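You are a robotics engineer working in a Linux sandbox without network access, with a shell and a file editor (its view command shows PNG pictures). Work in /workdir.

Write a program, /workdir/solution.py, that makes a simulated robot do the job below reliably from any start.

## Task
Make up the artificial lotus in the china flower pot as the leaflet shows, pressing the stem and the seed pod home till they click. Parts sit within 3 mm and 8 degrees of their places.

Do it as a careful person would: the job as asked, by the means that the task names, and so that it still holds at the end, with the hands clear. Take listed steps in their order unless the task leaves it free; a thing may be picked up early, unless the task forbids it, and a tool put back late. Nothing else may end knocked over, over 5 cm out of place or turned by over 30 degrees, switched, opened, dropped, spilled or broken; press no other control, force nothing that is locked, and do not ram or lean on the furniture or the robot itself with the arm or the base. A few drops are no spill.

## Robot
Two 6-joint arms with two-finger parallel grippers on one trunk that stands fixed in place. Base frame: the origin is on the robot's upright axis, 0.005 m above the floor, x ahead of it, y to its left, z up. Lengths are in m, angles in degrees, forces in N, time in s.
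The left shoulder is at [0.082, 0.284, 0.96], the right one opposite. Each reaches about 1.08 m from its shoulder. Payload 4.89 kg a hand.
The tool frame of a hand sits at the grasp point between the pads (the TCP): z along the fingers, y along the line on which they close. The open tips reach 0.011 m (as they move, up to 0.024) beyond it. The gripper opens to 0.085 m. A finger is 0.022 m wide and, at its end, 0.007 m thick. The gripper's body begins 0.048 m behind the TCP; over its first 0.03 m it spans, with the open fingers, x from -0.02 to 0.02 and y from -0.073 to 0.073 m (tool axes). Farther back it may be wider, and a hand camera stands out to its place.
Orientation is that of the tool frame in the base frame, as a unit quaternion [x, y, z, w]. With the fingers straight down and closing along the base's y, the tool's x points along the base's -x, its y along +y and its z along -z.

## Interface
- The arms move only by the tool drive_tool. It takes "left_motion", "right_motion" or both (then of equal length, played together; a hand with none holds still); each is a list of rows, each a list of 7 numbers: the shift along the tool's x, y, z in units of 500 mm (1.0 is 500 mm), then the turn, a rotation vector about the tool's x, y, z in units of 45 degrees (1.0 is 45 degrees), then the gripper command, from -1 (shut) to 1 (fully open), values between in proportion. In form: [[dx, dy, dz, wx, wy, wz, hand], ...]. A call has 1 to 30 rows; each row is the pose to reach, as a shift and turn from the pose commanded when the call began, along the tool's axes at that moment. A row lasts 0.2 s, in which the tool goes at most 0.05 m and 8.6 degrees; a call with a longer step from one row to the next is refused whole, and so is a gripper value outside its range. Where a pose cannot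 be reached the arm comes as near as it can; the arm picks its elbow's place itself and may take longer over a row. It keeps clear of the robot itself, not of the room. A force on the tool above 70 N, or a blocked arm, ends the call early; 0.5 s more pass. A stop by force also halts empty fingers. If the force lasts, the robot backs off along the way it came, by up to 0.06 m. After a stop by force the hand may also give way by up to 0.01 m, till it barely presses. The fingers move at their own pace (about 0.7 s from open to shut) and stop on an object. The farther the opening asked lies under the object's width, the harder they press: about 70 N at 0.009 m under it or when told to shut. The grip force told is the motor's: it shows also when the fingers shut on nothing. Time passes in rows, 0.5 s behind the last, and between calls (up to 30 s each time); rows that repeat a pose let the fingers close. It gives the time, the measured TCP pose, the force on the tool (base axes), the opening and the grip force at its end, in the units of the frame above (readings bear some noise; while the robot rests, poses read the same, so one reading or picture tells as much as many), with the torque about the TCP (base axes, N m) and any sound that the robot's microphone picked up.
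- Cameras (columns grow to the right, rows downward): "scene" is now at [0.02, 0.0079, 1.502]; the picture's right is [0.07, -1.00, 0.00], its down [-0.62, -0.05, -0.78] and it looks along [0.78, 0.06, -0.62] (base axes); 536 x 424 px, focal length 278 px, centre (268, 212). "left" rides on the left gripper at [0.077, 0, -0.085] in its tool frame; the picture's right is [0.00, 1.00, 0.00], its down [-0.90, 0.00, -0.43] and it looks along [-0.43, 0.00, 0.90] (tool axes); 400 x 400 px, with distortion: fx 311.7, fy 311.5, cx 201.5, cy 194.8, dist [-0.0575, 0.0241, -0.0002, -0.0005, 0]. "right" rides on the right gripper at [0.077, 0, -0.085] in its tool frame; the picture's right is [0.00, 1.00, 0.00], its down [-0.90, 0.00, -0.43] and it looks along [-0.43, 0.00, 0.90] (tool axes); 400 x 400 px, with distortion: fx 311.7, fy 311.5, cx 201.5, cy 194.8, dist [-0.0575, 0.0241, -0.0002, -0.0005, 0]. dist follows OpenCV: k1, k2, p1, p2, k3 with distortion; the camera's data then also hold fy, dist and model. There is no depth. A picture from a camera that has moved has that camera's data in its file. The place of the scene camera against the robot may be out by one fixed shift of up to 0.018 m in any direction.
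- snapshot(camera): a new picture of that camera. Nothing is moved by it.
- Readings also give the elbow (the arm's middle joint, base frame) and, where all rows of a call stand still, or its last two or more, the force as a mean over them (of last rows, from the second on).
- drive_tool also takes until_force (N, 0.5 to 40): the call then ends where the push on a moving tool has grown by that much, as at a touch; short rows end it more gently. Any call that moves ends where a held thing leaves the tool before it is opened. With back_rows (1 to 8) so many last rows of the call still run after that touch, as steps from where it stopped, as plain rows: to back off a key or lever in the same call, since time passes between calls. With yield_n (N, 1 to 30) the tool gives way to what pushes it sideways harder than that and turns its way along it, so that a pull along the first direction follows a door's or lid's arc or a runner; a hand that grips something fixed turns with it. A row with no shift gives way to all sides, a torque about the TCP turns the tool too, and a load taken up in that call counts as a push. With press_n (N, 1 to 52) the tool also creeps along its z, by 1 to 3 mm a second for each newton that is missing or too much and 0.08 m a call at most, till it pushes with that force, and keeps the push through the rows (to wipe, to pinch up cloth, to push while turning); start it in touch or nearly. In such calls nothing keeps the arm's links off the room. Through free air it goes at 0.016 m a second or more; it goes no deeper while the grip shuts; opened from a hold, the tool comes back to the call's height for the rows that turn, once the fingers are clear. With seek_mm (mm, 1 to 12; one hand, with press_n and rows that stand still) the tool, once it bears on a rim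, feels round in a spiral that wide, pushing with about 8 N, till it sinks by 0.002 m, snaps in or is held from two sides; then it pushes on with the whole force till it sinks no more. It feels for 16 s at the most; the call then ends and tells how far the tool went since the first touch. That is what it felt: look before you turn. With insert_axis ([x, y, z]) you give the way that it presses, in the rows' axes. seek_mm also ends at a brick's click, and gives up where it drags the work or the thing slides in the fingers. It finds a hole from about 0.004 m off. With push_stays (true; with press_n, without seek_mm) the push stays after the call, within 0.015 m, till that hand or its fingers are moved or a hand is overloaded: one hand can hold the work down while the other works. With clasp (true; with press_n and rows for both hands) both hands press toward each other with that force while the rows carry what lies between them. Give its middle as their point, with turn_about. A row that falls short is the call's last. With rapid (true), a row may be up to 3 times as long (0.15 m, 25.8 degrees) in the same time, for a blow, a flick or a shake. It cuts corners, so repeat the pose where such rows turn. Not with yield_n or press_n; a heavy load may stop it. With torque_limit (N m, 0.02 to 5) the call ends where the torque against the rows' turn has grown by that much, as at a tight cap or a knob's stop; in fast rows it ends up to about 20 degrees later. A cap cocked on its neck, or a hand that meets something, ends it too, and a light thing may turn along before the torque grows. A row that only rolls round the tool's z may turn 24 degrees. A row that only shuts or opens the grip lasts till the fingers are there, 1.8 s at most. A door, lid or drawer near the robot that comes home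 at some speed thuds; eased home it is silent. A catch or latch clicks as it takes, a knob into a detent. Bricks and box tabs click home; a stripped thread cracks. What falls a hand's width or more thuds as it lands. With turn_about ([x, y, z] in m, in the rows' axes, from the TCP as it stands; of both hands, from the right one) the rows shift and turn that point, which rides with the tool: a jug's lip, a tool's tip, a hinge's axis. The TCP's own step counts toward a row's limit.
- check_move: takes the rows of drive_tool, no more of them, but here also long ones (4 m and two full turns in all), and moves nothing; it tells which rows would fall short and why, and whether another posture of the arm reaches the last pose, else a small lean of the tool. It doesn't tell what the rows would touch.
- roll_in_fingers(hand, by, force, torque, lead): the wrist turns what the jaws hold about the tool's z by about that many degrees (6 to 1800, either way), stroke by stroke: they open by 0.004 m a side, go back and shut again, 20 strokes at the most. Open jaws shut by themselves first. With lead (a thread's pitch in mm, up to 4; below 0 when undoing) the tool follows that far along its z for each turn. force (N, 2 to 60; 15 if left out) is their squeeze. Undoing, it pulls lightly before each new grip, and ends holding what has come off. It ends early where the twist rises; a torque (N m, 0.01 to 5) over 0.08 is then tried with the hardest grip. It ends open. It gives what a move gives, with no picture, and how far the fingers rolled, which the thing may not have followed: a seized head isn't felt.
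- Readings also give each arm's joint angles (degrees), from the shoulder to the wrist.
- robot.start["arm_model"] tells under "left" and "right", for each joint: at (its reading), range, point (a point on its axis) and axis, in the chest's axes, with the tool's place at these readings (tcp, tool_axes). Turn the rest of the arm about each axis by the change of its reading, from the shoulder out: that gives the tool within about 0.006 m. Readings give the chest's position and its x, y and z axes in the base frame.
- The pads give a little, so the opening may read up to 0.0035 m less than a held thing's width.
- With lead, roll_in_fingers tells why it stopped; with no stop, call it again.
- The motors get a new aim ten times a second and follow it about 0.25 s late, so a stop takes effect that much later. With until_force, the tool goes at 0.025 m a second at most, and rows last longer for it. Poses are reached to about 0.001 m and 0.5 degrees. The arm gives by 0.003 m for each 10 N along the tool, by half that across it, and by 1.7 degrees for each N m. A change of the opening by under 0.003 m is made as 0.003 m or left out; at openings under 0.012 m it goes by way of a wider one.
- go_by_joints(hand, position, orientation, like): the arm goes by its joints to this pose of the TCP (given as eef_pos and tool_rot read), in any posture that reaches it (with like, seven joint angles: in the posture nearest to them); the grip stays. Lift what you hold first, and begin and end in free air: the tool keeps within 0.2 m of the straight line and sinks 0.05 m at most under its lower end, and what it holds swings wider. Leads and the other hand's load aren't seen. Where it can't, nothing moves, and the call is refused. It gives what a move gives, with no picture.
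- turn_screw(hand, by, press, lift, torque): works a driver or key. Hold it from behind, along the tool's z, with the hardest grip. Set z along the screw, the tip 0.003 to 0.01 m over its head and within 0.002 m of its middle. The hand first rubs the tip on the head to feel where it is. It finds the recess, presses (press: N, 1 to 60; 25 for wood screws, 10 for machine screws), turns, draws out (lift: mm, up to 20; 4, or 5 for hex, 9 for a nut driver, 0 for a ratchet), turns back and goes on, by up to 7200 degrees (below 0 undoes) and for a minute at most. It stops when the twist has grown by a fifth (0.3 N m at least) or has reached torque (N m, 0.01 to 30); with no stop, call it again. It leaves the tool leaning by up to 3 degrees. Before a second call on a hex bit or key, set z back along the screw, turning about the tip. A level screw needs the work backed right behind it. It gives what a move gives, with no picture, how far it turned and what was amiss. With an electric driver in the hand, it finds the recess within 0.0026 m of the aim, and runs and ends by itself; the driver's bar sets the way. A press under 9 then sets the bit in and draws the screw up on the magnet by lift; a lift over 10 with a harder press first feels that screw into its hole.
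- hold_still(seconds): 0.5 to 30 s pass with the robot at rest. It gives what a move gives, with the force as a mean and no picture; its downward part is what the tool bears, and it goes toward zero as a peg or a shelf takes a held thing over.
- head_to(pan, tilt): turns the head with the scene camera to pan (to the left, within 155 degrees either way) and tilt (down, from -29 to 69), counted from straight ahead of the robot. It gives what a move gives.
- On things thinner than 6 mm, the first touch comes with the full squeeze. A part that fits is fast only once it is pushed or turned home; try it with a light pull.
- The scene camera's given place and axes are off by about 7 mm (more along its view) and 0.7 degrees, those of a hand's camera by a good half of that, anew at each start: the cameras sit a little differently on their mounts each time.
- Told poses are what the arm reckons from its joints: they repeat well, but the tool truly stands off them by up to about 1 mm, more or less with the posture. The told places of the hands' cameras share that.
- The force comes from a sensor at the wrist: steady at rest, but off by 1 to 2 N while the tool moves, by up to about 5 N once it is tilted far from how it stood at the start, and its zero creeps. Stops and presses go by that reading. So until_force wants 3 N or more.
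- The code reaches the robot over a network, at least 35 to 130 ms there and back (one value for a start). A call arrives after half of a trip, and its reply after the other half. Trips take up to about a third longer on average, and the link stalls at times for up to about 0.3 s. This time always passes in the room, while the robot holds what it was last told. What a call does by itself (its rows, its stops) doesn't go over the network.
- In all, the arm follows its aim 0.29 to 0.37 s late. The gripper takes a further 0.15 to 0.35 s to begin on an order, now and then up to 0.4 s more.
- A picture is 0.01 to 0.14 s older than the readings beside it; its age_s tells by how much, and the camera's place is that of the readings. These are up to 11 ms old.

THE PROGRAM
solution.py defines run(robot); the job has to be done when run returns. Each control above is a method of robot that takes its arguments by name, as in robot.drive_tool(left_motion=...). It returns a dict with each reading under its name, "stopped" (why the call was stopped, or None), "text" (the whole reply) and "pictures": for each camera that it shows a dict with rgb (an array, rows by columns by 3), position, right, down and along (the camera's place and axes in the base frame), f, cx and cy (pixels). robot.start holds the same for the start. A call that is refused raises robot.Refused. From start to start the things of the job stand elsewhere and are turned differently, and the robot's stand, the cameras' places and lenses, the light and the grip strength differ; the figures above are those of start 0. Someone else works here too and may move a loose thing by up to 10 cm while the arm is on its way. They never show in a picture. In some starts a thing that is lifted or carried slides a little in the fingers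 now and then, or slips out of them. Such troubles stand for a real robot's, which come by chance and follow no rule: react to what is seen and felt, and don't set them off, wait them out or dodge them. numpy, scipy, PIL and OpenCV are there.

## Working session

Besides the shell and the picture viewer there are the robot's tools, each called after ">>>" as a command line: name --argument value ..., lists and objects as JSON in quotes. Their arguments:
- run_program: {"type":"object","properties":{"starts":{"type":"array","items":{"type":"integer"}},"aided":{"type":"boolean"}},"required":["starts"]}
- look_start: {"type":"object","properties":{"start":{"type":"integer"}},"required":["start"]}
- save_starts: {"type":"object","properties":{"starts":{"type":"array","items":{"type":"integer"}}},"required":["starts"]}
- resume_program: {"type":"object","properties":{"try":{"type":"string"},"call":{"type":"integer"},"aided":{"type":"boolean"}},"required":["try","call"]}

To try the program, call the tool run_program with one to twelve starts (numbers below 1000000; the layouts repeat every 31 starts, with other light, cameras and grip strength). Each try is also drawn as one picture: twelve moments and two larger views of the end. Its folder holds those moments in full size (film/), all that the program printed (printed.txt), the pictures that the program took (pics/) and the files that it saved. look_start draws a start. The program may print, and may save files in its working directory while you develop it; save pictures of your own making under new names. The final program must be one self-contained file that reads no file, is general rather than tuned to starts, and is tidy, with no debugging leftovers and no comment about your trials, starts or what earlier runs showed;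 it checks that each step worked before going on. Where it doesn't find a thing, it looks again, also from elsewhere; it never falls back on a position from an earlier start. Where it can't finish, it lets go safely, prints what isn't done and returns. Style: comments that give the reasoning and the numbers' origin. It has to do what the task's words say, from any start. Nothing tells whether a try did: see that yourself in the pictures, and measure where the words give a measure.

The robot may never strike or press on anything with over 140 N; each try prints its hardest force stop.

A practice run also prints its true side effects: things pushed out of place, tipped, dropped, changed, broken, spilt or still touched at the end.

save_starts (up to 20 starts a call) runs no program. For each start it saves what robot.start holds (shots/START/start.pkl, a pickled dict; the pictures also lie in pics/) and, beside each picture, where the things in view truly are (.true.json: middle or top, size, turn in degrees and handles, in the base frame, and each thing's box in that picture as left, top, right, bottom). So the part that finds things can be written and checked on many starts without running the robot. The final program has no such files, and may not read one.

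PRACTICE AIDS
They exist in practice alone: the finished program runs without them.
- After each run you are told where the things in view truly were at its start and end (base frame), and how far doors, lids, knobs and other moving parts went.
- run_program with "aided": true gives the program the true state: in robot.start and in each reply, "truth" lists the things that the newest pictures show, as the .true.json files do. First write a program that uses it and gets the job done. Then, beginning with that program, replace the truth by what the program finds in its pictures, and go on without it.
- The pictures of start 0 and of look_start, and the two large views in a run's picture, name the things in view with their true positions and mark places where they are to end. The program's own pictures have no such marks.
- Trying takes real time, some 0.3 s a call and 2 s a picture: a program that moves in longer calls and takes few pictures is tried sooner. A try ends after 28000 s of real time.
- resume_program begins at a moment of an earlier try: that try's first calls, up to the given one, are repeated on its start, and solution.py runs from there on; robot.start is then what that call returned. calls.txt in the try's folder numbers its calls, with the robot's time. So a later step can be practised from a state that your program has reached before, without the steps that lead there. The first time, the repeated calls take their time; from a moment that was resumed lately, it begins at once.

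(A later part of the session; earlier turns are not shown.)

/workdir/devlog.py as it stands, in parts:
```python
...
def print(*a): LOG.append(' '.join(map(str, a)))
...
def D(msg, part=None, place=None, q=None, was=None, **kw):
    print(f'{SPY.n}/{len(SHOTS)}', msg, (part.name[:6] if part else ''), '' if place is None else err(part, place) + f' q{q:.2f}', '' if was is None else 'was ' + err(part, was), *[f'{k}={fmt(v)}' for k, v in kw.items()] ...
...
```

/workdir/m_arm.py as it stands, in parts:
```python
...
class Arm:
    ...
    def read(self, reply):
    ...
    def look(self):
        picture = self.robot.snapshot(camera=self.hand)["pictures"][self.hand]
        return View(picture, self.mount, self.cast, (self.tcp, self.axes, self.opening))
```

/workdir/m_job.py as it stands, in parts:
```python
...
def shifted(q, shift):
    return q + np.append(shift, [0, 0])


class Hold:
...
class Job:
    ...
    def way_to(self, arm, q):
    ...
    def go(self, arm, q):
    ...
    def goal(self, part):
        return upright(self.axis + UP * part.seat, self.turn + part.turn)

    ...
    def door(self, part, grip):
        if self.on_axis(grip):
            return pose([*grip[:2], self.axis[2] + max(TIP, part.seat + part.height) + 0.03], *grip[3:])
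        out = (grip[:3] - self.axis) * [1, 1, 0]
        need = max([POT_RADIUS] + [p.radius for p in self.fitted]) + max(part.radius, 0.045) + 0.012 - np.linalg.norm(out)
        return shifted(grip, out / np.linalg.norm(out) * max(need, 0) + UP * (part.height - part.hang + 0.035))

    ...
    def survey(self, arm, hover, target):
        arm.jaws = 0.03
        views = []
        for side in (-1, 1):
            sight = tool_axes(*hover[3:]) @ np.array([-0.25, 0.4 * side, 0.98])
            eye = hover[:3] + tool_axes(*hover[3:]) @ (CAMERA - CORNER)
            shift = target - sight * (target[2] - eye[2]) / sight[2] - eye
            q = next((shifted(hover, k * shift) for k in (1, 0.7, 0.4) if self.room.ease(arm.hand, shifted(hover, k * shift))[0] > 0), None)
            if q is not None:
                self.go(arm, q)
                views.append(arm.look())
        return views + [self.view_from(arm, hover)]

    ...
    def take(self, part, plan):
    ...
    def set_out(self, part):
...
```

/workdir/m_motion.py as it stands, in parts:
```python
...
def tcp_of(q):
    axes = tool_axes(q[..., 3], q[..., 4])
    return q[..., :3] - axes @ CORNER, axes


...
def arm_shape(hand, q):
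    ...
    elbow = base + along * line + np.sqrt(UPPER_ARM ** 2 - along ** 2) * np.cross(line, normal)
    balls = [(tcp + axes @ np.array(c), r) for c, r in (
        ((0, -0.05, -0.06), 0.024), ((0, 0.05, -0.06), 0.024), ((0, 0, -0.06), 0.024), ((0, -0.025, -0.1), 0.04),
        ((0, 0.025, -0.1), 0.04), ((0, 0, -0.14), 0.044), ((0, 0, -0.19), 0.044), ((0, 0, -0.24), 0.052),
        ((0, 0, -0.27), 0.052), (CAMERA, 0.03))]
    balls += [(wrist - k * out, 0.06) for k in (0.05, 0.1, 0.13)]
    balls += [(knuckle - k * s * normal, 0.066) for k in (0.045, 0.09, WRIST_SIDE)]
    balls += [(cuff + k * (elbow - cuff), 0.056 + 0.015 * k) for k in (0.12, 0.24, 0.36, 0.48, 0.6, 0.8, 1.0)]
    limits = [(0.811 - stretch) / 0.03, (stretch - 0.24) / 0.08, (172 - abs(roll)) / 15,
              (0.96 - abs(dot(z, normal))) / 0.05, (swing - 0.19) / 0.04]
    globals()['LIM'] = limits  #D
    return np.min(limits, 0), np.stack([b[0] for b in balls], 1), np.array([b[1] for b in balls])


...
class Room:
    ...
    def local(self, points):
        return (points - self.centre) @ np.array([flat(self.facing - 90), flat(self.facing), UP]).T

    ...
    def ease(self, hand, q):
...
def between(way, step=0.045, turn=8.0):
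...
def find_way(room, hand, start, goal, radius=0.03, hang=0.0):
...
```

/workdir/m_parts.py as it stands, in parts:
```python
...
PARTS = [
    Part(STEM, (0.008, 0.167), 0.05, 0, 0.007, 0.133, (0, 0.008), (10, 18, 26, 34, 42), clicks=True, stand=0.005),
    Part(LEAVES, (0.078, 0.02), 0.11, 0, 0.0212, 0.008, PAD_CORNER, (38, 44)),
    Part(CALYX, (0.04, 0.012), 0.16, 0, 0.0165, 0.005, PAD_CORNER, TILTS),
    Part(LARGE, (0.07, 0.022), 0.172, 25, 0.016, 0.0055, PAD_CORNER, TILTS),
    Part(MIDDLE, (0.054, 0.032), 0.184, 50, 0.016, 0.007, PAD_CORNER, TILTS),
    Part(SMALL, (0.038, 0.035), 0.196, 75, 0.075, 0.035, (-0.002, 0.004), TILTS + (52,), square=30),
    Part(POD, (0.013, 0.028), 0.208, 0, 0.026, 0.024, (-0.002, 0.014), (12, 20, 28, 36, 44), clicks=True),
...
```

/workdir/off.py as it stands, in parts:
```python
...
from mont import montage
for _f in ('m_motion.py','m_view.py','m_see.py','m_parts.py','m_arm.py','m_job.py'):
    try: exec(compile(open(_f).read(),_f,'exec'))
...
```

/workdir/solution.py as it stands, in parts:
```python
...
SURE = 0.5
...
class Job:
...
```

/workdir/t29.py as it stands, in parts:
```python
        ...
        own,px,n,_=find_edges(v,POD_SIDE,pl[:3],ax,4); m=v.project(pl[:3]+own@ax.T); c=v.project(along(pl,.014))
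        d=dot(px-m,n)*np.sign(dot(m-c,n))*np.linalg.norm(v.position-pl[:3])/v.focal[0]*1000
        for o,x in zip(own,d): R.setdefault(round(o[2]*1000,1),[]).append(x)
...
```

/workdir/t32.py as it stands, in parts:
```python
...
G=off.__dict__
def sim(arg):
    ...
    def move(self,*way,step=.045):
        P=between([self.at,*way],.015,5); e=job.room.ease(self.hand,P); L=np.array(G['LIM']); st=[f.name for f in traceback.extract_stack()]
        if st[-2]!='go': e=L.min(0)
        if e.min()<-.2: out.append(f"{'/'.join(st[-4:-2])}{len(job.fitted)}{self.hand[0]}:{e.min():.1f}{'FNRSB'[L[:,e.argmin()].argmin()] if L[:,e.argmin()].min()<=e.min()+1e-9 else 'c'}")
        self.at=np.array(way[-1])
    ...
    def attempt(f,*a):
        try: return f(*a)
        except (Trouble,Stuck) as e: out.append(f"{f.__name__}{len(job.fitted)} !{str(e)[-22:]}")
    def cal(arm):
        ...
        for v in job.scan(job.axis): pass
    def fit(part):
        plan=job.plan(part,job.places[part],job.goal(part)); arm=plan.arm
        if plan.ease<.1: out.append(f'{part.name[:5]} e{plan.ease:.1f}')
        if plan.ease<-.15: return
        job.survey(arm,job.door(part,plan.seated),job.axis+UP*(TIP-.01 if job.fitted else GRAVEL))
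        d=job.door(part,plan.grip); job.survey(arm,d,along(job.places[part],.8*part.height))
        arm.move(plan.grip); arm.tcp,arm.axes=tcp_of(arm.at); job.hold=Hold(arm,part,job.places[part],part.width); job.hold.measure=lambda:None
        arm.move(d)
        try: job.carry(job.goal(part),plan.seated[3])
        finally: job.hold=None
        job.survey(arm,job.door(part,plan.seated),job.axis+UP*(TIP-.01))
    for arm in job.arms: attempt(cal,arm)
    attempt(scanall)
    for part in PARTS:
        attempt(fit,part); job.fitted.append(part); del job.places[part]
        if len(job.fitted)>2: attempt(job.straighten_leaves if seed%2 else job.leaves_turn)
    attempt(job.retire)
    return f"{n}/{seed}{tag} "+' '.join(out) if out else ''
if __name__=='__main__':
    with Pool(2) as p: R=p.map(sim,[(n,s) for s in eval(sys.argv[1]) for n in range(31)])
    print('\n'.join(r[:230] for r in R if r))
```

```bash
cd /workdir && python3 - <<'E'
s=open('m_motion.py').read()
s=s.replace("    limits = [(0.811 - stretch) / 0.03, (stretch - 0.24) / 0.08,","    fold = np.linalg.norm(np.maximum(cuff - base, [-1, -1, 0]), axis=1)\n    limits = [(0.811 - stretch) / 0.03, (fold - 0.24) / 0.08,")
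open('m_motion.py','w').write(s)
s=open('m_job.py').read()
s=s.replace('''            q = next((shifted(hover, k * shift) for k in (1, 0.7, 0.4) if self.room.ease(arm.hand, shifted(hover, k * shift))[0] > 0), None)
            if q is not None:
                self.go(arm, q)
                views.append(arm.look())
''','''            for q in (shifted(hover, k * shift) for k in (1, 0.7, 0.4)):
                if self.room.ease(arm.hand, q)[0] > 0 and self.way_to(arm, q):
                    self.go(arm, q)
                    views.append(arm.look())
                    break
''')
open('m_job.py','w').write(s)
s=open('t32.py').read()
s=s.replace('''    def fit(part):
        plan=''','''    def take(part,plan):
        job.go(plan.arm,job.door(part,plan.grip)); arm=plan.arm
        arm.move(plan.grip); arm.tcp,arm.axes=tcp_of(arm.at); job.hold=Hold(arm,part,job.places[part],part.width); job.hold.measure=lambda:None; arm.move(job.door(part,plan.grip))
    def lower(goal): job.places[job.hold.part]=goal; out.append('reloc'+str(job.room.local(goal[:3])[:2])); return True
    job.take=take; job.lower=lower; job.let_go=lambda:setattr(job,'hold',None)
    def fit(part):
        job.set_out(part)
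        plan=''')
s=s.replace('''    attempt(scanall)
''','''    attempt(scanall)
    if len(sys.argv)>2:
        for part in PARTS: attempt(job.set_out,part)
''')
s=s.replace('''f"{f.__name__}{len(job.fitted)} !''','''f"{'/'.join(x.name for x in traceback.extract_tb(e.__traceback__)[1:])}{len(job.fitted)} !''')
s=s.replace("[(n,s) for s in eval(sys.argv[1]) for n in range(31)]","eval(sys.argv[1])")
open('t32.py','w').write(s)
E
L="[(19,0),(22,0),(1,1),(3,1),(9,1),(11,1),(12,1),(21,1),(5,2),(21,2),(19,2)]"; OMP_NUM_THREADS=1 python3 t32.py "$L"; echo; OMP_NUM_THREADS=1 python3 t32.py "$L" prep
```

```text
22/0 leaves_turn/view_from4r:-0.4N leaves_turn/view_from5r:-0.4N leaves_turn/view_from6r:-0.3N
1/1(pot 0.07 -0.01) small e-3.1
3/1(pot -0.04 -0.06) leaves_turn/view_from4r:-0.3N leaves_turn/view_from5r:-0.3N seed  e-0.2
9/1(pot -0.04 -0.09) seed  e-0.4
11/1(pot 0.05 0.00) small e-1.8
12/1(small 0.05 0.09) small e-1.2
21/1(pot -0.07 -0.04) seed  e-1.9
5/2(pot 0.07 -0.00) small e-2.5
21/2(pot 0.05 -0.00) small e-2.1
19/2(small 0.04 0.10) fit/carry/go5 ! room for the left arm leaves_turn/view_from6l:-0.3N

22/0 leaves_turn/view_from4r:-0.4N leaves_turn/view_from5r:-0.4N leaves_turn/view_from6r:-0.3N
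1/1(pot 0.07 -0.01) small e-3.1
3/1(pot -0.04 -0.06) reloc[-0.16 -0.  ] leaves_turn/view_from4r:-0.3N leaves_turn/view_from5r:-0.3N
9/1(pot -0.04 -0.09) reloc[-0.12 -0.  ]
11/1(pot 0.05 0.00) reloc[-0.   -0.12]
12/1(small 0.05 0.09) reloc[ 0.28 -0.12]
21/1(pot -0.07 -0.04) reloc[-0.   -0.12]
5/2(pot 0.07 -0.00) small e-2.5
21/2(pot 0.05 -0.00) reloc[-0.   -0.12]
19/2(small 0.04 0.10) fit/carry/go5 ! room for the left arm leaves_turn/view_from6l:-0.3N
```

```bash
cd /workdir && sed -i 's/TILTS + (52,), square=30/TILTS + (52, 12), square=30/' m_parts.py && cat > t33.py <<'E'
import t32,sys
from t32 import *
_w=Job.way_to
def w(self,arm,q):
    r=_w(self,arm,q)
    if not r and self.hold:
        part=self.hold.part
        way=find_way(self.room, arm.hand, arm.at, q, max(part.radius, part.width / 2 + 0.015) + 0.01, part.hang)
        P=np.array([arm.at,*between([arm.at,*way])]); e=self.room.ease(arm.hand,P); print(np.c_[self.room.local(P[:,:3]),P[:,3]-self.room.facing,P[:,4],e,np.array(G['LIM']).T])
    return r
Job.way_to=w
for a in [(1,1),(5,2),(19,2)]: print(sim(a))
E
OMP_NUM_THREADS=1 python3 t33.py x prep
```

```text
1/1(pot 0.07 -0.01) small e-3.1
5/2(pot 0.07 -0.00) reloc[-0.    0.12]
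[[   0.05    0.11    0.07 -180.     30.      1.16    1.16    6.7    10.26   15.68   16.83]
 [   0.05    0.11    0.11 -180.     30.      0.91    0.91    6.8    10.26   15.68   16.83]
 [   0.05    0.11    0.15 -180.     30.      0.6     0.6     6.91   10.26   15.68   16.83]
 [   0.05    0.11    0.18 -180.     30.      0.23    0.23    7.05   10.26   15.68   16.83]
 [   0.05    0.11    0.22 -180.     30.     -0.19   -0.19    7.21   10.26   15.68   16.83]
 [   0.05    0.11    0.26 -180.     30.     -0.67   -0.67    7.39   10.26   15.68   16.83]
 [   0.04    0.07    0.26 -176.25   30.      0.53    0.53    6.94   10.07   15.16   15.88]
 [   0.02    0.04    0.26 -172.5    30.      1.74    1.74    6.48    9.88   14.65   14.92]
 [   0.01    0.01    0.26 -168.75   30.      2.96    2.96    6.03    9.68   14.17   13.95]
 [   0.     -0.02    0.26 -165.     30.      4.18    4.18    5.57    9.49   13.71   12.96]]
19/2(small 0.04 0.10) fit/carry/go5 ! room for the left arm leaves_turn/view_from6l:-0.3N
```

```bash
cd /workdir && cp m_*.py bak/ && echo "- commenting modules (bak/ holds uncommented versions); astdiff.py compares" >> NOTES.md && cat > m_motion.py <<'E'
"""Make up the artificial lotus in the china flower pot as the leaflet shows.

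The leaflet's order is stem, leaf collar, calyx, large, middle and small petal ring, seed pod.

The head camera finds the work board. Each hand camera is then calibrated on the gravel in the pot, because the bores
leave only 0.5 mm of play and the cameras' told places are several millimetres out. From there on every part goes
through the same loop: find it, grip it, measure how it lies in the fingers, thread it onto the stem by feel, let go,
and look whether it sits right. The stem and the pod are pressed until their click is heard. Whatever goes amiss on the
way sends the loop back to looking.

Lengths are in metres and angles in degrees, in the base frame, unless a comment says otherwise.
A "pose" is a hand's [x, y, z, heading, tilt]; a "place" is a thing's [x, y, z, turn, lean about x, lean about y].
"""
from collections import Counter, namedtuple

import cv2
import numpy as np
from scipy.optimize import least_squares
from scipy.spatial.transform import Rotation

# ----------------------------------------------------------------------------------------------------------------------
# The arms and the room they move in
# ----------------------------------------------------------------------------------------------------------------------

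UP = np.array([0.0, 0.0, 1.0])
HANDS = ("left", "right")
SIDE = {"left": -1.0, "right": 1.0}  # the left arm mirrors the right one

# The right arm's first joint and the lengths of the links, as the robot's arm model gives them.
SHOULDER = np.array([0.06, -0.42, 0.96])
UPPER_ARM, FOREARM, WRIST_SIDE, WRIST_OUT, HAND_LENGTH = 0.425, 0.392, 0.134, 0.1, 0.242

# From the gripper's description, in tool axes. CORNER is the edge of the nearly shut finger tips on the side away from
# the camera. It is the lowest point of a tilted hand, which is why poses give this point and not the TCP.
CAMERA = np.array([0.077, 0.0, -0.085])
CORNER = np.array([-0.011, 0.0, 0.024])
FULL_OPEN = 0.085


def flat(angle):
    """The level unit vector with this bearing."""
    a = np.radians(angle)
    return np.stack([np.cos(a), np.sin(a), np.zeros_like(a)], -1)


def bearing(vector):
    return np.degrees(np.arctan2(vector[..., 1], vector[..., 0]))


def wrap(angle, period=360.0):
    return (angle + period / 2) % period - period / 2


def dot(a, b):
    return np.sum(a * b, -1)


def tool_axes(heading, tilt):
    """Tool axes, as columns, of a hand whose fingers swing by `tilt` from straight down toward `heading`.

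    The jaws always close level and the camera rides on top. Tilting takes the gripper's body out of the way of the
    stem that comes up through a held ring, and lets the camera look nearly straight down on the finger tips.
    """
    ahead, t = flat(heading), np.radians(tilt)[..., None]
    z, x = np.sin(t) * ahead - np.cos(t) * UP, np.cos(t) * ahead + np.sin(t) * UP
    return np.stack([x, np.cross(z, x), z], -1)


def pose(point, heading, tilt):
    return np.array([*point, heading, tilt], float)


def shifted(q, shift):
    return q + np.append(shift, [0, 0])


def raised(q, height):
    return shifted(q, UP * height)


def tcp_of(q):
    axes = tool_axes(q[..., 3], q[..., 4])
    return q[..., :3] - axes @ CORNER, axes


def finger_length(opening):
    """How far the tips reach beyond the TCP. They move on an arc, from 11 mm when open to 24 mm when shut."""
    return np.interp(opening, [0.0, 0.02, 0.034, 0.06, 0.085], [0.0245, 0.024, 0.023, 0.019, 0.011])


def arm_shape(hand, q):
    """Solve the elbow-up arm for many poses. Gives how far each is from the arm's limits, and balls round the links."""
    s = SIDE[hand]
    base = SHOULDER * [1, s, 1]
    tcp, axes = tcp_of(q)
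    z = axes[..., 2]
    wrist = tcp - HAND_LENGTH * z

    # Upper arm and forearm fold in an upright plane that passes WRIST_SIDE beside the wrist.
    d = wrist - base
    swing = np.hypot(d[:, 0], d[:, 1])
    plane = bearing(d) - s * np.degrees(np.arcsin(np.minimum(WRIST_SIDE / swing, 1)))
    normal = flat(plane + 90)
    out = np.cross(z, normal)
    out /= np.linalg.norm(out, axis=1, keepdims=True)
    knuckle = wrist - WRIST_OUT * out
    cuff = knuckle - WRIST_SIDE * s * normal
    stretch = np.linalg.norm(cuff - base, axis=1)
    line = (cuff - base) / stretch[:, None]
    run_out = np.minimum((UPPER_ARM ** 2 - FOREARM ** 2 + stretch ** 2) / (2 * stretch), UPPER_ARM)[:, None]
    elbow = base + run_out * line + np.sqrt(UPPER_ARM ** 2 - run_out ** 2) * np.cross(line, normal)

    # Headings are never wrapped, so that the last joint's angle counts on past its stop instead of jumping over it.
    roll = s * np.degrees(np.arctan2(dot(np.cross(-out, axes[..., 0]), z), dot(-out, axes[..., 0])))
    rough = 180 - s * (q[:, 3] - plane)
    roll = rough + wrap(roll - rough)

    # Each limit reads 0 a little inside the true one and 1 where it is comfortably far.
    fold = np.linalg.norm(np.maximum(cuff - base, [-1, -1, 0]), axis=1)
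    limits = [(0.811 - stretch) / 0.03,  # the elbow is straight at 0.817
              (fold - 0.24) / 0.08,  # the wrist has to pass its own shoulder, also when it rises from here
              (172 - abs(roll)) / 15,  # the last joint stops at 175
              (0.96 - abs(dot(z, normal))) / 0.05,  # at 1 two wrist axes line up and the wrist may flip
              (swing - 0.19) / 0.04]  # at WRIST_SIDE from the first axis the whole arm may flip

    # Knuckles, palm, flange and camera, then the two wrist housings and the forearm.
    balls = [(tcp + axes @ np.array(centre), radius) for centre, radius in (
        ((0, -0.05, -0.06), 0.024), ((0, 0.05, -0.06), 0.024), ((0, 0, -0.06), 0.024), ((0, -0.025, -0.1), 0.04),
        ((0, 0.025, -0.1), 0.04), ((0, 0, -0.14), 0.044), ((0, 0, -0.19), 0.044), ((0, 0, -0.24), 0.052),
        ((0, 0, -0.27), 0.052), (CAMERA, 0.03))]
    balls += [(wrist - k * out, 0.06) for k in (0.05, 0.1, 0.13)]
    balls += [(knuckle - k * s * normal, 0.066) for k in (0.045, 0.09, WRIST_SIDE)]
    balls += [(cuff + k * (elbow - cuff), 0.056 + 0.015 * k) for k in (0.12, 0.24, 0.36, 0.48, 0.6, 0.8, 1.0)]
    globals()['LIM'] = limits  #D
    return np.min(limits, 0), np.stack([b[0] for b in balls], 1), np.array([b[1] for b in balls])


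def post_gap(points, post):
    """Distance from an upright cylinder (centre, radius, top), which stands in for a thing on the board."""
    centre, radius, top = post
    side = np.linalg.norm(points[..., :2] - centre[:2], axis=-1) - radius
    above = points[..., 2] - top
    return np.where((side > 0) & (above > 0), np.hypot(side, above), np.maximum(side, above))


class Room:
    """What the arms must keep off, laid out round the work board as it is seen. `facing` points across the board."""

    def __init__(self, centre, facing):
        self.centre, self.facing = np.array(centre, float), facing
        self.posts = []

    def local(self, points):
        """Board coordinates: x to the right along it, y toward the leaflet, z above it."""
        return (points - self.centre) @ np.array([flat(self.facing - 90), flat(self.facing), UP]).T

    def leaflet_gap(self, points):
        """The leaflet stands 0.18 behind the board's middle, leans back by 28 degrees and is 0.265 high."""
        x, y, z = np.moveaxis(self.local(points), -1, 0)
        return np.max([(0.18 - y) * 0.883 + z * 0.469, z - 0.265, abs(x) - 0.32], 0)

    def ease(self, hand, q):
        """How freely the arm takes these poses: 1 is comfortable, 0 is tight, and below -0.5 it will not go."""
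        reach, balls, radii = arm_shape(hand, np.atleast_2d(q))
        x, _, z = np.moveaxis(self.local(balls), -1, 0)
        # Beyond the table's left end come a towel rail, 0.32 above the board, and the wall.
        wall = np.minimum(x + 0.62, np.hypot(np.maximum(x + 0.56, 0), z - 0.32) - 0.015)
        gap = np.min([z, self.leaflet_gap(balls), wall] + [post_gap(balls, p) for p in self.posts], 0) - radii
        margin = np.where(radii > 0.041, 0.02, 0.01)  # the hand is known more exactly than the arm's housings
        return np.minimum(reach, ((gap - 0.002) / margin).min(1))


def between(way, step=0.045, turn=8.0):
    """Poses along the way, by default just within the 0.05 m and 8.6 degrees that a row may go."""
    poses = []
    for a, b in zip(way, way[1:]):
        shift = np.linalg.norm(b[:3] - a[:3])
        swing = np.hypot(*(b[3:] - a[3:]))
        n = max(1, int(np.ceil(max(shift / step, swing / turn))))
        poses += [a + (b - a) * k / n for k in range(1, n + 1)]
    return np.array(poses)


def park_pose(room, hand, heading):
    """High up before the hand's own shoulder, where it is clear of the work and of the other arm."""
    s = SIDE[hand]
    point = SHOULDER * [1, s, 0] + 0.45 * flat(room.facing) + 0.1 * s * flat(room.facing + 90)
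    return pose(point + UP * (room.centre[2] + 0.3), heading, 0)


def find_way(room, hand, origin, goal, radius, hang):
    """The best of a family of ways that rise and draw back toward the shoulder by various amounts.

    What is at the finger tips is `radius` wide and hangs `hang` below them.
    """
    base = SHOULDER * [1, SIDE[hand], 1]
    ways = [[origin, goal]]
    for back in (0.0, 0.04, 0.1, 0.2):
        # The finished flower is 0.24 high.
        for top in (max(origin[2], goal[2]), *(room.centre[2] + hang + np.array([0.18, 0.27, 0.33]))):
            vias = []
            for q in (origin, goal):
                via = q.copy()
                via[:2] += back * (base - q[:3])[:2] / np.linalg.norm((base - q[:3])[:2])
                via[2] = max(top, q[2])
                vias.append(via)
            detour = [vias[0], park_pose(room, hand, origin[3]), park_pose(room, hand, goal[3]), vias[1]]
            ways += [[origin, *middle, goal] for middle in (vias[:1], vias[1:], [np.mean(vias, 0)], vias, detour)]

    def cost(way):
        q = between(way, 0.015, 5.0)
        low = q[:, :3] - UP * hang
        gaps = [room.leaflet_gap(low) - radius] + [post_gap(low, (c, r + radius, t)) for c, r, t in room.posts]
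        tight = np.sum(np.maximum(0.6 - np.minimum(room.ease(hand, q), np.min(gaps, 0) / 0.025), 0) ** 3)
        # A load goes the short way and stays over the board, so that it can be picked up again should it slip out.
        stray = np.linalg.norm(np.diff(way, axis=0)[:, :2], axis=1).sum()
        stray += np.maximum(-0.1 - room.local(low)[:, 1], 0).sum()
        return tight + 1e-3 * len(q) + 0.5 * stray * (hang > 0)

    return min(ways, key=cost)[1:]
E
cat > m_view.py <<'E'


# ----------------------------------------------------------------------------------------------------------------------
# Cameras
# ----------------------------------------------------------------------------------------------------------------------

# Turns log(R, G, B) into log(R/G), log(B/G) and brightness. The two ratios do not depend on how bright the light is.
OPPONENT = np.float32([[1, 0, 0.2], [-1, -1, 0.2], [0, 1, 0.2]])


class View:
    """A picture with its geometry.

    `mount` corrects the told camera by a shift and a rotation vector in its own axes. All views of one camera share
    that array, so calibrating it also mends the pictures taken before. `cast` is the camera's colour cast.
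    """

    def __init__(self, picture, mount=None, cast=(0.0, 0.0), hand=None):
        self.picture, self.rgb = picture, picture["rgb"].astype(np.float32)
        self.mount = np.zeros(6) if mount is None else mount
        self.told_axes = Rotation.from_matrix(np.array([picture[k] for k in ("right", "down", "along")]).T).as_matrix()
        self.middle = np.array([picture["cx"], picture["cy"]])
        self.focal = np.array([picture["f"], picture.get("fy", picture["f"])])
        self.dist = np.array(picture.get("dist", np.zeros(5)), float)
        # `tone` serves for colours, `shade` for edges: its larger offset keeps the grain of dark areas from counting.
        smooth = cv2.GaussianBlur(self.rgb, (0, 0), 0.7)
        self.tone = np.log(smooth + 10) @ OPPONENT - np.float32([*cast, 0])
        self.shade = np.log(smooth + 80) @ OPPONENT * np.float32([1.6, 1.6, 2])
        self.clear = np.zeros(smooth.shape[:2], np.uint8)
        self.clear[3:-3, 3:-3] = 1
        if hand:
            self.hide_hand(*hand)

    def hide_hand(self, tcp, axes, opening):
        """Strike the gripper from the pixels that count, as three convex pieces a side (corners in tool axes)."""
        pad, tip = opening / 2 - 0.0005, finger_length(opening)
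        finger = [(0.012, pad, tip + 0.001), (0.012, pad + 0.01, tip + 0.001), (0.012, pad, tip - 0.04),
                  (0.012, pad + 0.018, tip - 0.04)]
        links = [(0.015, pad + 0.002, tip - 0.036), (0.015, pad + 0.022, tip - 0.036), (0.02, pad + 0.036, tip - 0.05),
                 (0.02, pad + 0.002, tip - 0.045), (0.02, 0.075, -0.06), (0.02, 0.006, -0.07)]
        palm = [(0.02, 0, -0.046), (0.02, 0.04, -0.046), (0.02, 0, -0.07)]
        for side in (-1, 1):
            for corners in (finger, links, palm):
                hull = np.array([(k * x, side * y, z) for x, y, z in corners for k in (-1, 1)])
                pixels = np.round(self.project(tcp + hull @ axes.T)).astype(np.int32)
                cv2.fillConvexPoly(self.clear, cv2.convexHull(pixels), 0)

    @property
    def position(self):
        return self.picture["position"] + self.told_axes @ self.mount[:3]

    @property
    def axes(self):
        return self.told_axes @ cv2.Rodrigues(self.mount[3:6])[0]

    def project(self, points):
        """Pixels of points, by OpenCV's lens model (held steady far outside the picture, where it would fold back)."""
        c = (points - self.position) @ self.axes
        depth = np.maximum(c[..., 2], 1e-3)
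        x, y = c[..., 0] / depth, c[..., 1] / depth
        k1, k2, p1, p2, k3 = self.dist
        r2 = np.minimum(x * x + y * y, 2.0)
        gain = 1 + r2 * (k1 + r2 * (k2 + r2 * k3))
        return self.middle + self.focal * np.stack([x * gain + 2 * p1 * x * y + p2 * (r2 + 2 * x * x),
                                                    y * gain + 2 * p2 * x * y + p1 * (r2 + 2 * y * y)], -1)

    def on_level(self, pixels, z):
        """Where the rays through these pixels meet the height z."""
        plain = ((np.asarray(pixels, float) - self.middle) / self.focal).reshape(-1, 1, 2)
        plain = cv2.undistortPoints(plain, np.eye(3), self.dist).reshape(-1, 2)
        rays = np.c_[plain, np.ones(len(plain))] @ self.axes.T
        return self.position + rays * ((z - self.position[2]) / rays[:, 2:])

    def sample(self, pixels, image=None):
        pixels = pixels.astype(np.float32)
        return cv2.remap(self.rgb if image is None else image, pixels[..., 0], pixels[..., 1], cv2.INTER_LINEAR,
                         borderMode=cv2.BORDER_REPLICATE)

    def plan(self, centre, half, cell, image=None):
        """The picture laid onto the level square round `centre`, as if seen from straight above."""
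        return self.sample(self.project(level_grid(centre, half, cell)), image)


def level_grid(centre, half, cell):
    steps = np.arange(-round(half / cell), round(half / cell) + 1) * cell
    x, y = np.meshgrid(steps, steps)
    return centre + np.stack([x, y, np.zeros_like(x)], -1)


def match_patch(image, patch):
    """Where the patch's corner fits best in the image, to a fraction of a cell, and the correlation there."""
    scores = cv2.matchTemplate(image, patch, cv2.TM_CCOEFF_NORMED)
    row, col = np.unravel_index(np.argmax(scores[1:-1, 1:-1]), np.subtract(scores.shape, 2))
    near = scores[row:row + 3, col:col + 3]
    shift = [np.clip((c - a) / (2 * max(2 * b - a - c, 1e-9)), -1, 1) for a, b, c in (near[1], near[:, 1])]
    return np.array([col + 1 + shift[0], row + 1 + shift[1]]), near[1, 1]


def calibrate(views, gravel):
    """Find the views' common mount from the speckled, level gravel in the pot, whose middle is roughly `gravel`.

    Patches of the first view are found again in the others. The arm's poses are exact to a millimetre, so only the
    right mount and the right height of the gravel make all views agree. Gives the gravel's middle, the misfit (about
    0.5 when all is well) and the number of patches found in each view.
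    """
    mount, cell, half = views[0].mount, 0.0004, 0.07  # a cell is a little finer than a pixel at 0.18 m
    mid, core, patch, slack = round(half / cell), 70, 19, 8  # in cells
    # Two rings of patches between the stem's socket and the pot's rim.
    spots = np.array([r * flat(a) for r, n in ((0.019, 6), (0.031, 12)) for a in np.arange(n) * 360 / n])
    cells = np.round((spots[:, :2] + half) / cell).astype(int)
    spots[:, :2] = cells * cell - half

    def texture(view):
        grey = np.log(view.plan(gravel, half, cell).sum(-1) + 20)
        return cv2.GaussianBlur(grey, (0, 0), 1.0) - cv2.GaussianBlur(grey, (0, 0), 10)

    def cut(plan, x, y, size):
        return plan[y - size:y + size + 1, x - size:x + size + 1]

    def misfit(x, found):
        mount[:] = x[:6]
        points = views[0].on_level(found[0][0], x[6])
        errors = [(view.project(points) - pixels)[good]
                  for view, (pixels, good) in zip(views[1:], found[1:]) if good.sum() > 8]
        # A patch is good to 0.15 px. The error that a view's patches share is mostly the arm's and counts less.
        errors = [((e - 0.85 * e.mean(0)) / 0.15).ravel() for e in errors]
        return np.concatenate(errors + [x[:6] / [0.01, 0.01, 0.015, 0.02, 0.02, 0.02]])

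    for _ in range(4):
        plans = [texture(view) for view in views]
        found = []
        for view, plan in zip(views, plans):
            corner, _ = match_patch(plan, cut(plans[0], mid, mid, core))
            rough = np.clip(np.round(corner + core - mid).astype(int), -65, 65)
            points, good = [], []
            for offset, at in zip(spots, cells):
                corner, score = match_patch(cut(plan, *(at + rough), patch + slack), cut(plans[0], *at, patch))
                points.append(gravel + offset + np.append(rough + corner - slack, 0) * cell)
                good.append(score > 0.75)
            found.append((view.project(np.array(points)), np.array(good)))
        middle = views[0].project(gravel)
        fit = least_squares(misfit, np.append(mount, gravel[2]), args=(found,), loss="soft_l1", x_scale=0.001)
        mount[:] = fit.x[:6]
        gravel = views[0].on_level(middle, fit.x[6])[0]
    return gravel, np.sqrt(np.mean(fit.fun ** 2)), [int(good.sum()) for _, good in found]
E
cat > m_see.py <<'E'


# ----------------------------------------------------------------------------------------------------------------------
# Finding things by their outlines
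# ----------------------------------------------------------------------------------------------------------------------

class Shape:
    """A thing's outline round its upright axis, given in millimetres above its foot.

    fold:    how often it repeats in a full turn
    petal:   the corners (x, y, z) of half a petal, which points along x
    circles: edges seen from all sides, as (distance from the axis, radius, z, number of points)
    rims:    edges seen on the far (TOP) or near (FOOT) side only, as (radius, z, side)
    walls:   cones seen by their two flanks, as (radius at the bottom, bottom, top, growth of the radius with height)
    colours: rings of probes, as (radius, z, number, bearing of the first, colour)
    """

    def __init__(self, name, fold=1, petal=(), circles=(), rims=(), walls=(), colours=()):
        self.name, self.fold, self.period = name, fold, 360.0 / fold
        self.rims, self.walls = rims, walls
        points, tangents = [np.zeros((0, 3))], [np.zeros((0, 3))]
        turns = [Rotation.from_euler("z", k * self.period, degrees=True) for k in range(fold)]
        for a, b in zip(np.array(petal, float), np.array(petal[1:], float)):
            piece = a + np.array([[0.25], [0.75]]) * (b - a)
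            for turn in turns:
                for mirror in ([1, 1, 1], [1, -1, 1]):
                    points.append(turn.apply(piece * mirror))
                    tangents.append(turn.apply([(b - a) * mirror] * 2))
        for offset, radius, z, count in circles:
            around = np.arange(count) * 360.0 / count
            for turn in turns if offset else turns[:1]:
                points.append(turn.apply([offset, 0, z]) + radius * flat(around))
                tangents.append(flat(around + 90))
        self.points, self.tangents = np.vstack(points) / 1000, np.vstack(tangents)
        self.tangents /= np.linalg.norm(self.tangents, axis=1, keepdims=True)
        self.colours = [((radius * flat(np.arange(count) * 360.0 / count + first) + z * UP) / 1000, colour)
                        for radius, z, count, first, colour in colours]

    def edges(self, eye):
        """Points and tangents of the outline as it shows from `eye`, all in metres in the thing's own frame."""
        points, tangents = [self.points], [self.tangents]
        toward, distance, height = bearing(eye), 1000 * np.hypot(eye[0], eye[1]), 1000 * eye[2]
        for radius, z, side in self.rims:
            around = np.arange(-172.5, 180, 15)
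            around = toward + around[side * (radius - distance * np.cos(np.radians(around))) * (height - z) > 0]
            points.append((radius * flat(around) + z * UP) / 1000)
            tangents.append(flat(around + 90))
        for radius, low, high, flare in self.walls:
            graze = (radius + flare * (height - low)) / max(distance, 1e-6)
            if abs(graze) < 0.8:  # seen from along its axis a cone has no flanks
                for out in flat(toward + np.degrees(np.arccos(graze)) * np.array([-1, 1])):
                    steps = np.arange(1, high - low, 2.5)[:, None]
                    points.append((radius * out + low * UP + steps * (UP + flare * out)) / 1000)
                    tangents.append(np.tile(UP + flare * out, (len(steps), 1)))
        return np.vstack(points), np.vstack(tangents)


def upright(point, turn=0.0):
    return np.array([*point[:3], turn, 0.0, 0.0])


def turned(place, angle):
    return place + [0, 0, 0, angle, 0, 0]


def stance(place):
    """The axes, as columns, of a thing at this place."""
    lean, turn = np.radians([[place[4], place[5], 0.0], [0.0, 0.0, place[3]]])
    return cv2.Rodrigues(lean)[0] @ cv2.Rodrigues(turn)[0]


def place_of(point, axes):
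    lean = np.arccos(np.clip(axes[2, 2], -1, 1)) * flat(bearing(axes[:, 2]) + 90)
    righted = cv2.Rodrigues(-lean)[0] @ axes
    return np.array([*point, bearing(righted[:, 0]), *np.degrees(lean[:2])])


def along(place, height):
    """The point on a thing's axis at this height over its foot."""
    return place[:3] + height * stance(place)[:, 2]


def overturned(place):
    return np.hypot(*place[4:]) > 45


def best_of(findings):
    """The best of some (place, quality) pairs."""
    return max(findings, key=lambda finding: finding[1])


def find_edges(view, shape, point, axes, reach):
    """Search `reach` pixels to both sides of the expected outline for the strongest edge that runs along with it.

    Gives the outline points that met one, the pixels and normals there, and which of all points are in sight.
    """
    own, tangents = shape.edges((view.position - point) @ axes)
    points = point + own @ axes.T
    pixels = view.project(points)
    course = view.project(points + 1e-4 * tangents @ axes.T) - pixels
    course /= np.linalg.norm(course, axis=1, keepdims=True) + 1e-12
    normal = course[:, ::-1] * [1, -1]
    steps = np.arange(-reach - 1.5, reach + 1.6, 0.5)
    line = pixels[:, None] + steps[:, None] * normal[:, None]
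    # Three lines side by side: their mean smooths the grain, their difference betrays an edge that runs askew.
    lines = [view.sample(line + k * course[:, None], view.shade) for k in (-1, 0, 1)]
    tone, skew = np.mean(lines, 0), np.linalg.norm(lines[2] - lines[0], axis=2)[:, 3:-3]
    clear = view.sample(line, view.clear) > 0
    slope = np.linalg.norm(tone[:, 4:] - tone[:, :-4], axis=2)
    a, b, c = slope[:, :-2], slope[:, 1:-1], slope[:, 2:]
    steps = steps[3:-3]
    peaks = (b >= a) & (b > c) & (b > 0.05) & clear[:, 2:-4] & clear[:, 4:-2]
    merit = np.where(peaks, b * np.exp(-(steps / reach) ** 2), 0)
    rows, best = np.arange(len(own)), merit.argmax(1)
    a, b, c = a[rows, best], b[rows, best], c[rows, best]
    offset = steps[best] + 0.25 * (c - a) / np.maximum(2 * b - a - c, 1e-6)
    seen = clear[:, clear.shape[1] // 2]
    found = seen & (merit[rows, best] > 0) & (skew[rows, best] < 0.6 * b)
    return own[found], (pixels + offset[:, None] * normal)[found], normal[found], seen


def fit_shape(views, shape, guess, leeway, reaches=(6, 4, 2.5, 2), share=0.6, pivot=0.0, heading=0.0, tries=0):
    """Pull the outline onto the edges in the views. Gives the place and the share of the outline that lies on edges.

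    leeway:  how far the guess may be out, entry by entry like a place, in axes turned to `heading`; 0 fixes an entry
    reaches: the edge search's width in pixels, round by round
    share:   how much of the outline has to be in sight to earn full marks
    pivot:   the height on the thing's axis about which it may lean
    tries:   the number of scattered guesses from which the five most promising are refined as well
    """
    leeway, frame, guess_axes = np.array(leeway, float), stance([0, 0, 0, heading, 0, 0]), stance(guess)
    lever = guess_axes[:, 2] * pivot

    def moved(x):
        change = x * leeway
        turn = cv2.Rodrigues(frame @ np.radians(change[[4, 5, 3]]))[0]
        return guess[:3] + frame @ change[:3] + lever - turn @ lever, turn @ guess_axes

    def edges_near(x, reach):
        return [find_edges(view, shape, *moved(x), reach) for view in views]

    def offsets(x, edges):
        point, axes = moved(x)
        return np.concatenate([dot(view.project(point + own @ axes.T) - pixels, normal)
                               for view, (own, pixels, normal, _) in zip(views, edges)])

    def misfit(x, edges, scale):
        errors = offsets(x, edges) / scale  # under Cauchy's loss the edges of other things hardly count
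        return np.append(np.sign(errors) * np.sqrt(np.log1p(errors ** 2)) * scale, 0.7 * x)

    def refine(x):
        for reach in reaches:
            edges = edges_near(x, reach)
            x = least_squares(misfit, x, args=(edges, reach / 4), max_nfev=20).x
        seen = np.concatenate([e[3] for e in edges])
        hits = np.sum(abs(offsets(x, edges)) < 0.9)
        return place_of(*moved(x)), hits / max(seen.sum(), share * len(seen), 30) - 0.002 * x @ x

    def promise(x):
        return np.sum(np.exp(-(offsets(x, edges_near(x, 8)) / 5) ** 2))

    scattered = sorted(np.random.default_rng(0).normal(size=(tries, 6)) * (leeway > 0), key=promise)[-5:]
    return best_of(refine(x) for x in [np.zeros(6)] + scattered)


def likeness(tone, colour):
    """1 for this colour, toward 0 for others. A deeper shade of the same hue counts too."""
    strength = float(np.hypot(*colour))
    excess = np.linalg.norm(tone[..., :2], axis=-1, keepdims=True) / max(1.15 * strength, 0.55)
    chroma = tone[..., :2] / np.maximum(excess, 1)
    return np.exp(-np.sum((chroma - np.float32(colour)) ** 2, -1) / (0.13 + 0.25 * strength) ** 2)


def spot_outline(view, shape, centre, half, cell, over):
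    """Try the outline, tipped over by `over`, at every cell of a level square and every turn; gives three guesses.

    The picture is laid onto level layers, so each outline point adds one shifted window of its layer to the score.
    Edge directions are kept as doubled angles, which makes them blind to which side is the brighter one.
    """
    toward, rest = view.position - centre, stance([0, 0, 0, 0, over, 0])
    points, tangents = shape.edges(UP * toward[2] @ rest)
    size = np.linalg.norm(points @ rest[:2].T, axis=1).max()
    inner = round(half / cell)
    rim = int(size / cell) + 2
    layers, pitch = {}, 4 * cell

    def layer(z):
        level = round(z / pitch)
        if level not in layers:
            pixels = view.project(level_grid(centre + UP * level * pitch, (inner + rim) * cell, cell))
            blur = max(0.4 * cell * view.focal[0] / np.linalg.norm(toward), 0.3)
            tone = view.sample(pixels, cv2.GaussianBlur(view.tone, (0, 0), blur))
            clear = view.sample(pixels, view.clear).astype(np.float32)
            gy, gx = np.gradient(tone, axis=(0, 1))
            xx, yy, xy = (cv2.GaussianBlur(dot(a, b) * clear, (0, 0), 0.8) for a, b in ((gx, gx), (gy, gy), (gx, gy)))
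            power = clear / (xx + yy + 0.035 ** 2)  # all edges that stand out of the grain count alike
            layers[level] = np.stack([(xx - yy) * power, 2 * xy * power, clear]), tone, {}
        return layers[level]

    def window(image, point):
        x, y = rim + np.round(point[:2] / cell).astype(int)
        return image[..., y:y + 2 * inner + 1, x:x + 2 * inner + 1]

    # From one turn to the next the outermost point moves by 2.5 cells. A round thing on its axis needs one turn only.
    period = 360 if over % 180 else shape.period % 360
    turns = np.unique(np.linspace(0, period, max(6, int(np.radians(period) * size / (2.5 * cell))), endpoint=False))
    stances, scores = [stance([0, 0, 0, turn, 0, 0]) @ rest for turn in turns], []
    for axes in stances:
        outline, seen = 0.0, 0.0
        for point, (tx, ty, _) in zip(points @ axes.T, (tangents @ axes.T).tolist()):
            field = window(layer(point[2])[0], point)
            outline = outline + (field[0] * (ty * ty - tx * tx) - field[1] * (2 * tx * ty)) / (tx * tx + ty * ty)
            seen = seen + field[2]
        score = outline / np.maximum(seen, 0.6 * len(points))
        for probes, colour in shape.colours:
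            match, seen = 0.25, 0.5  # probes out of sight count as half a match
            for point in probes @ axes.T:
                field, tone, likes = layer(point[2])
                if colour not in likes:
                    likes[colour] = likeness(tone, colour) * field[2]
                match, seen = match + window(likes[colour], point), seen + window(field[2], point)
            score = score * np.minimum(0.3 + 1.4 * match / seen, 1)
        scores.append(score)
    return best_cells(np.array(scores), stances, centre, cell)


def spot_stem(view, shape, centre, half, cell):
    """A standing stem has no level outline to go by: seek a thin upright streak of green that ends at its height."""
    green = likeness(view.tone, GREEN) * view.clear
    ridge = np.clip(green - cv2.GaussianBlur(green, (0, 0), 10), 0, 0.3) / 0.3
    top = shape.walls[0][2] / 1000
    streak = np.mean([view.plan(centre + UP * z, half, cell, ridge) for z in np.linspace(0.2, 1, 12) * top], 0)
    beyond = view.plan(centre + UP * (top + 0.015), half, cell, ridge)
    return best_cells((streak - 0.3 * beyond)[None], [np.eye(3)], centre, cell)


def best_cells(scores, stances, centre, cell):
    """The places of the three highest separate peaks among the score maps, which come one to a stance."""
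    best, which, middle = scores.max(0), scores.argmax(0), scores.shape[1] // 2
    places = []
    for _ in range(3):
        y, x = np.unravel_index(best.argmax(), best.shape)
        places.append(place_of(centre + np.array([x - middle, y - middle, 0]) * cell, stances[which[y, x]]))
        cv2.circle(best, (int(x), int(y)), 6, -1, -1)
    return places


def colour_match(view, shape, place):
    """1 if a good third of the probes in sight show the thing's colour, down to 0.3 if none does."""
    match = 1.0
    for probes, colour in shape.colours:
        pixels = view.project(place[:3] + probes @ stance(place).T)[None]
        clear = view.sample(pixels, view.clear)
        alike = np.sum(likeness(view.sample(pixels, view.tone), colour) * clear)
        match *= min(0.3 + 2 * (alike + 0.1) / (clear.sum() + 0.5), 1)
    return match


def detect(view, shape, centre, half, cell=0.002, rise=0.001, lean=0, over=0):
    """The likeliest place within `half` of `centre`, and its merit. The height may be out by `rise`."""
    found = []
    standing_stem = shape is STEM and not over
    for guess in (spot_stem(view, shape, centre, half, cell) if standing_stem
                  else spot_outline(view, shape, centre, half, cell, over)):
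        place, quality = fit_shape([view], shape, guess, [0.004, 0.004, rise + 0.0005 * lean, 6, lean, lean])
        found.append((place, quality * colour_match(view, shape, place)))
    return best_of(found)


def find_board(view):
    """Seek the dark 0.74 x 0.3 m work board on the lighter table. Gives a score up to 1, its facing and its middle.

    Only at the right height and turn do all four edges of that rectangle fall on steps from dark to light.
    """
    cell, half = 0.005, 200  # a square 2 m wide before the robot covers all that it can reach
    wide, deep = round(0.37 / cell), round(0.15 / cell)

    def steps(plan, axis, box):
        return cv2.blur(np.nan_to_num(np.tanh((np.roll(plan, -2, axis) - np.roll(plan, 2, axis)) / 0.2)), box)

    def matches(z, facings):
        middle = np.array([0.7, 0.0, z])
        plan = view.plan(middle, half * cell, cell, np.where(view.clear, view.tone[..., 2], np.nan))
        plan = cv2.GaussianBlur(plan, (0, 0), 1.0)
        for facing in facings:
            square = cv2.warpAffine(plan, cv2.getRotationMatrix2D((half, half), float(facing), 1), plan.shape,
                                    borderMode=cv2.BORDER_REPLICATE)
            ahead, across = steps(square, 1, (1, 2 * wide + 1)), steps(square, 0, (2 * deep + 1, 1))
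            far, near = np.roll(ahead, -deep, 1), -np.roll(ahead, deep, 1)
            ends = np.roll(across, -wide, 0) - np.roll(across, wide, 0)
            score = (far + near + ends + 2 * np.minimum(far, near)) / 6  # an arm may hide an end, hardly a long side
            y, x = np.unravel_index(score.argmax(), score.shape)
            yield score[y, x], facing, middle + cell * ((x - half) * flat(facing) + (y - half) * flat(facing + 90))

    def best(heights, facings):
        return max((match for z in heights for match in matches(z, facings)), key=lambda match: match[0])

    _, facing, centre = best(np.arange(0.6, 0.92, 0.03), np.arange(-60, 61, 3.0))
    return best(centre[2] + np.arange(-0.03, 0.031, 0.005), facing + np.arange(-2, 2.1, 0.5))
E
cat > m_parts.py <<'E'


# ----------------------------------------------------------------------------------------------------------------------
# The kit
# ----------------------------------------------------------------------------------------------------------------------

# Sizes (mm) are triangulated from close pictures of the kit. Colours are log(R/G), log(B/G) against the white china.
GREEN, YELLOW, PINK, RED, WHITE = (-0.44, -0.58), (0.11, -0.82), (0.37, 0.2), (0.64, 0.24), (0.04, -0.02)
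TOP, FOOT = 1, -1
BORE = [(0, 3.75, 12, 12)]

BOARD = Shape("board", 2, [(370, y, 0) for y in range(0, 150, 25)] + [(x, 150, 0) for x in np.linspace(370, 0, 16)])
POT = Shape("pot", circles=[(0, 46.8, 77.7, 36), (0, 4.45, 73.8, 8)], rims=[(52.9, 76.9, TOP)])
STEM = Shape("stem", rims=[(3.5, 165, TOP), (7.5, 25, FOOT)],
             walls=[(3.5, 110, 165, 0), (5.5, 60, 110, 0), (7.5, 25, 60, 0)],
             colours=[(0, 90, 1, 0, GREEN), (0, 150, 1, 0, GREEN)])
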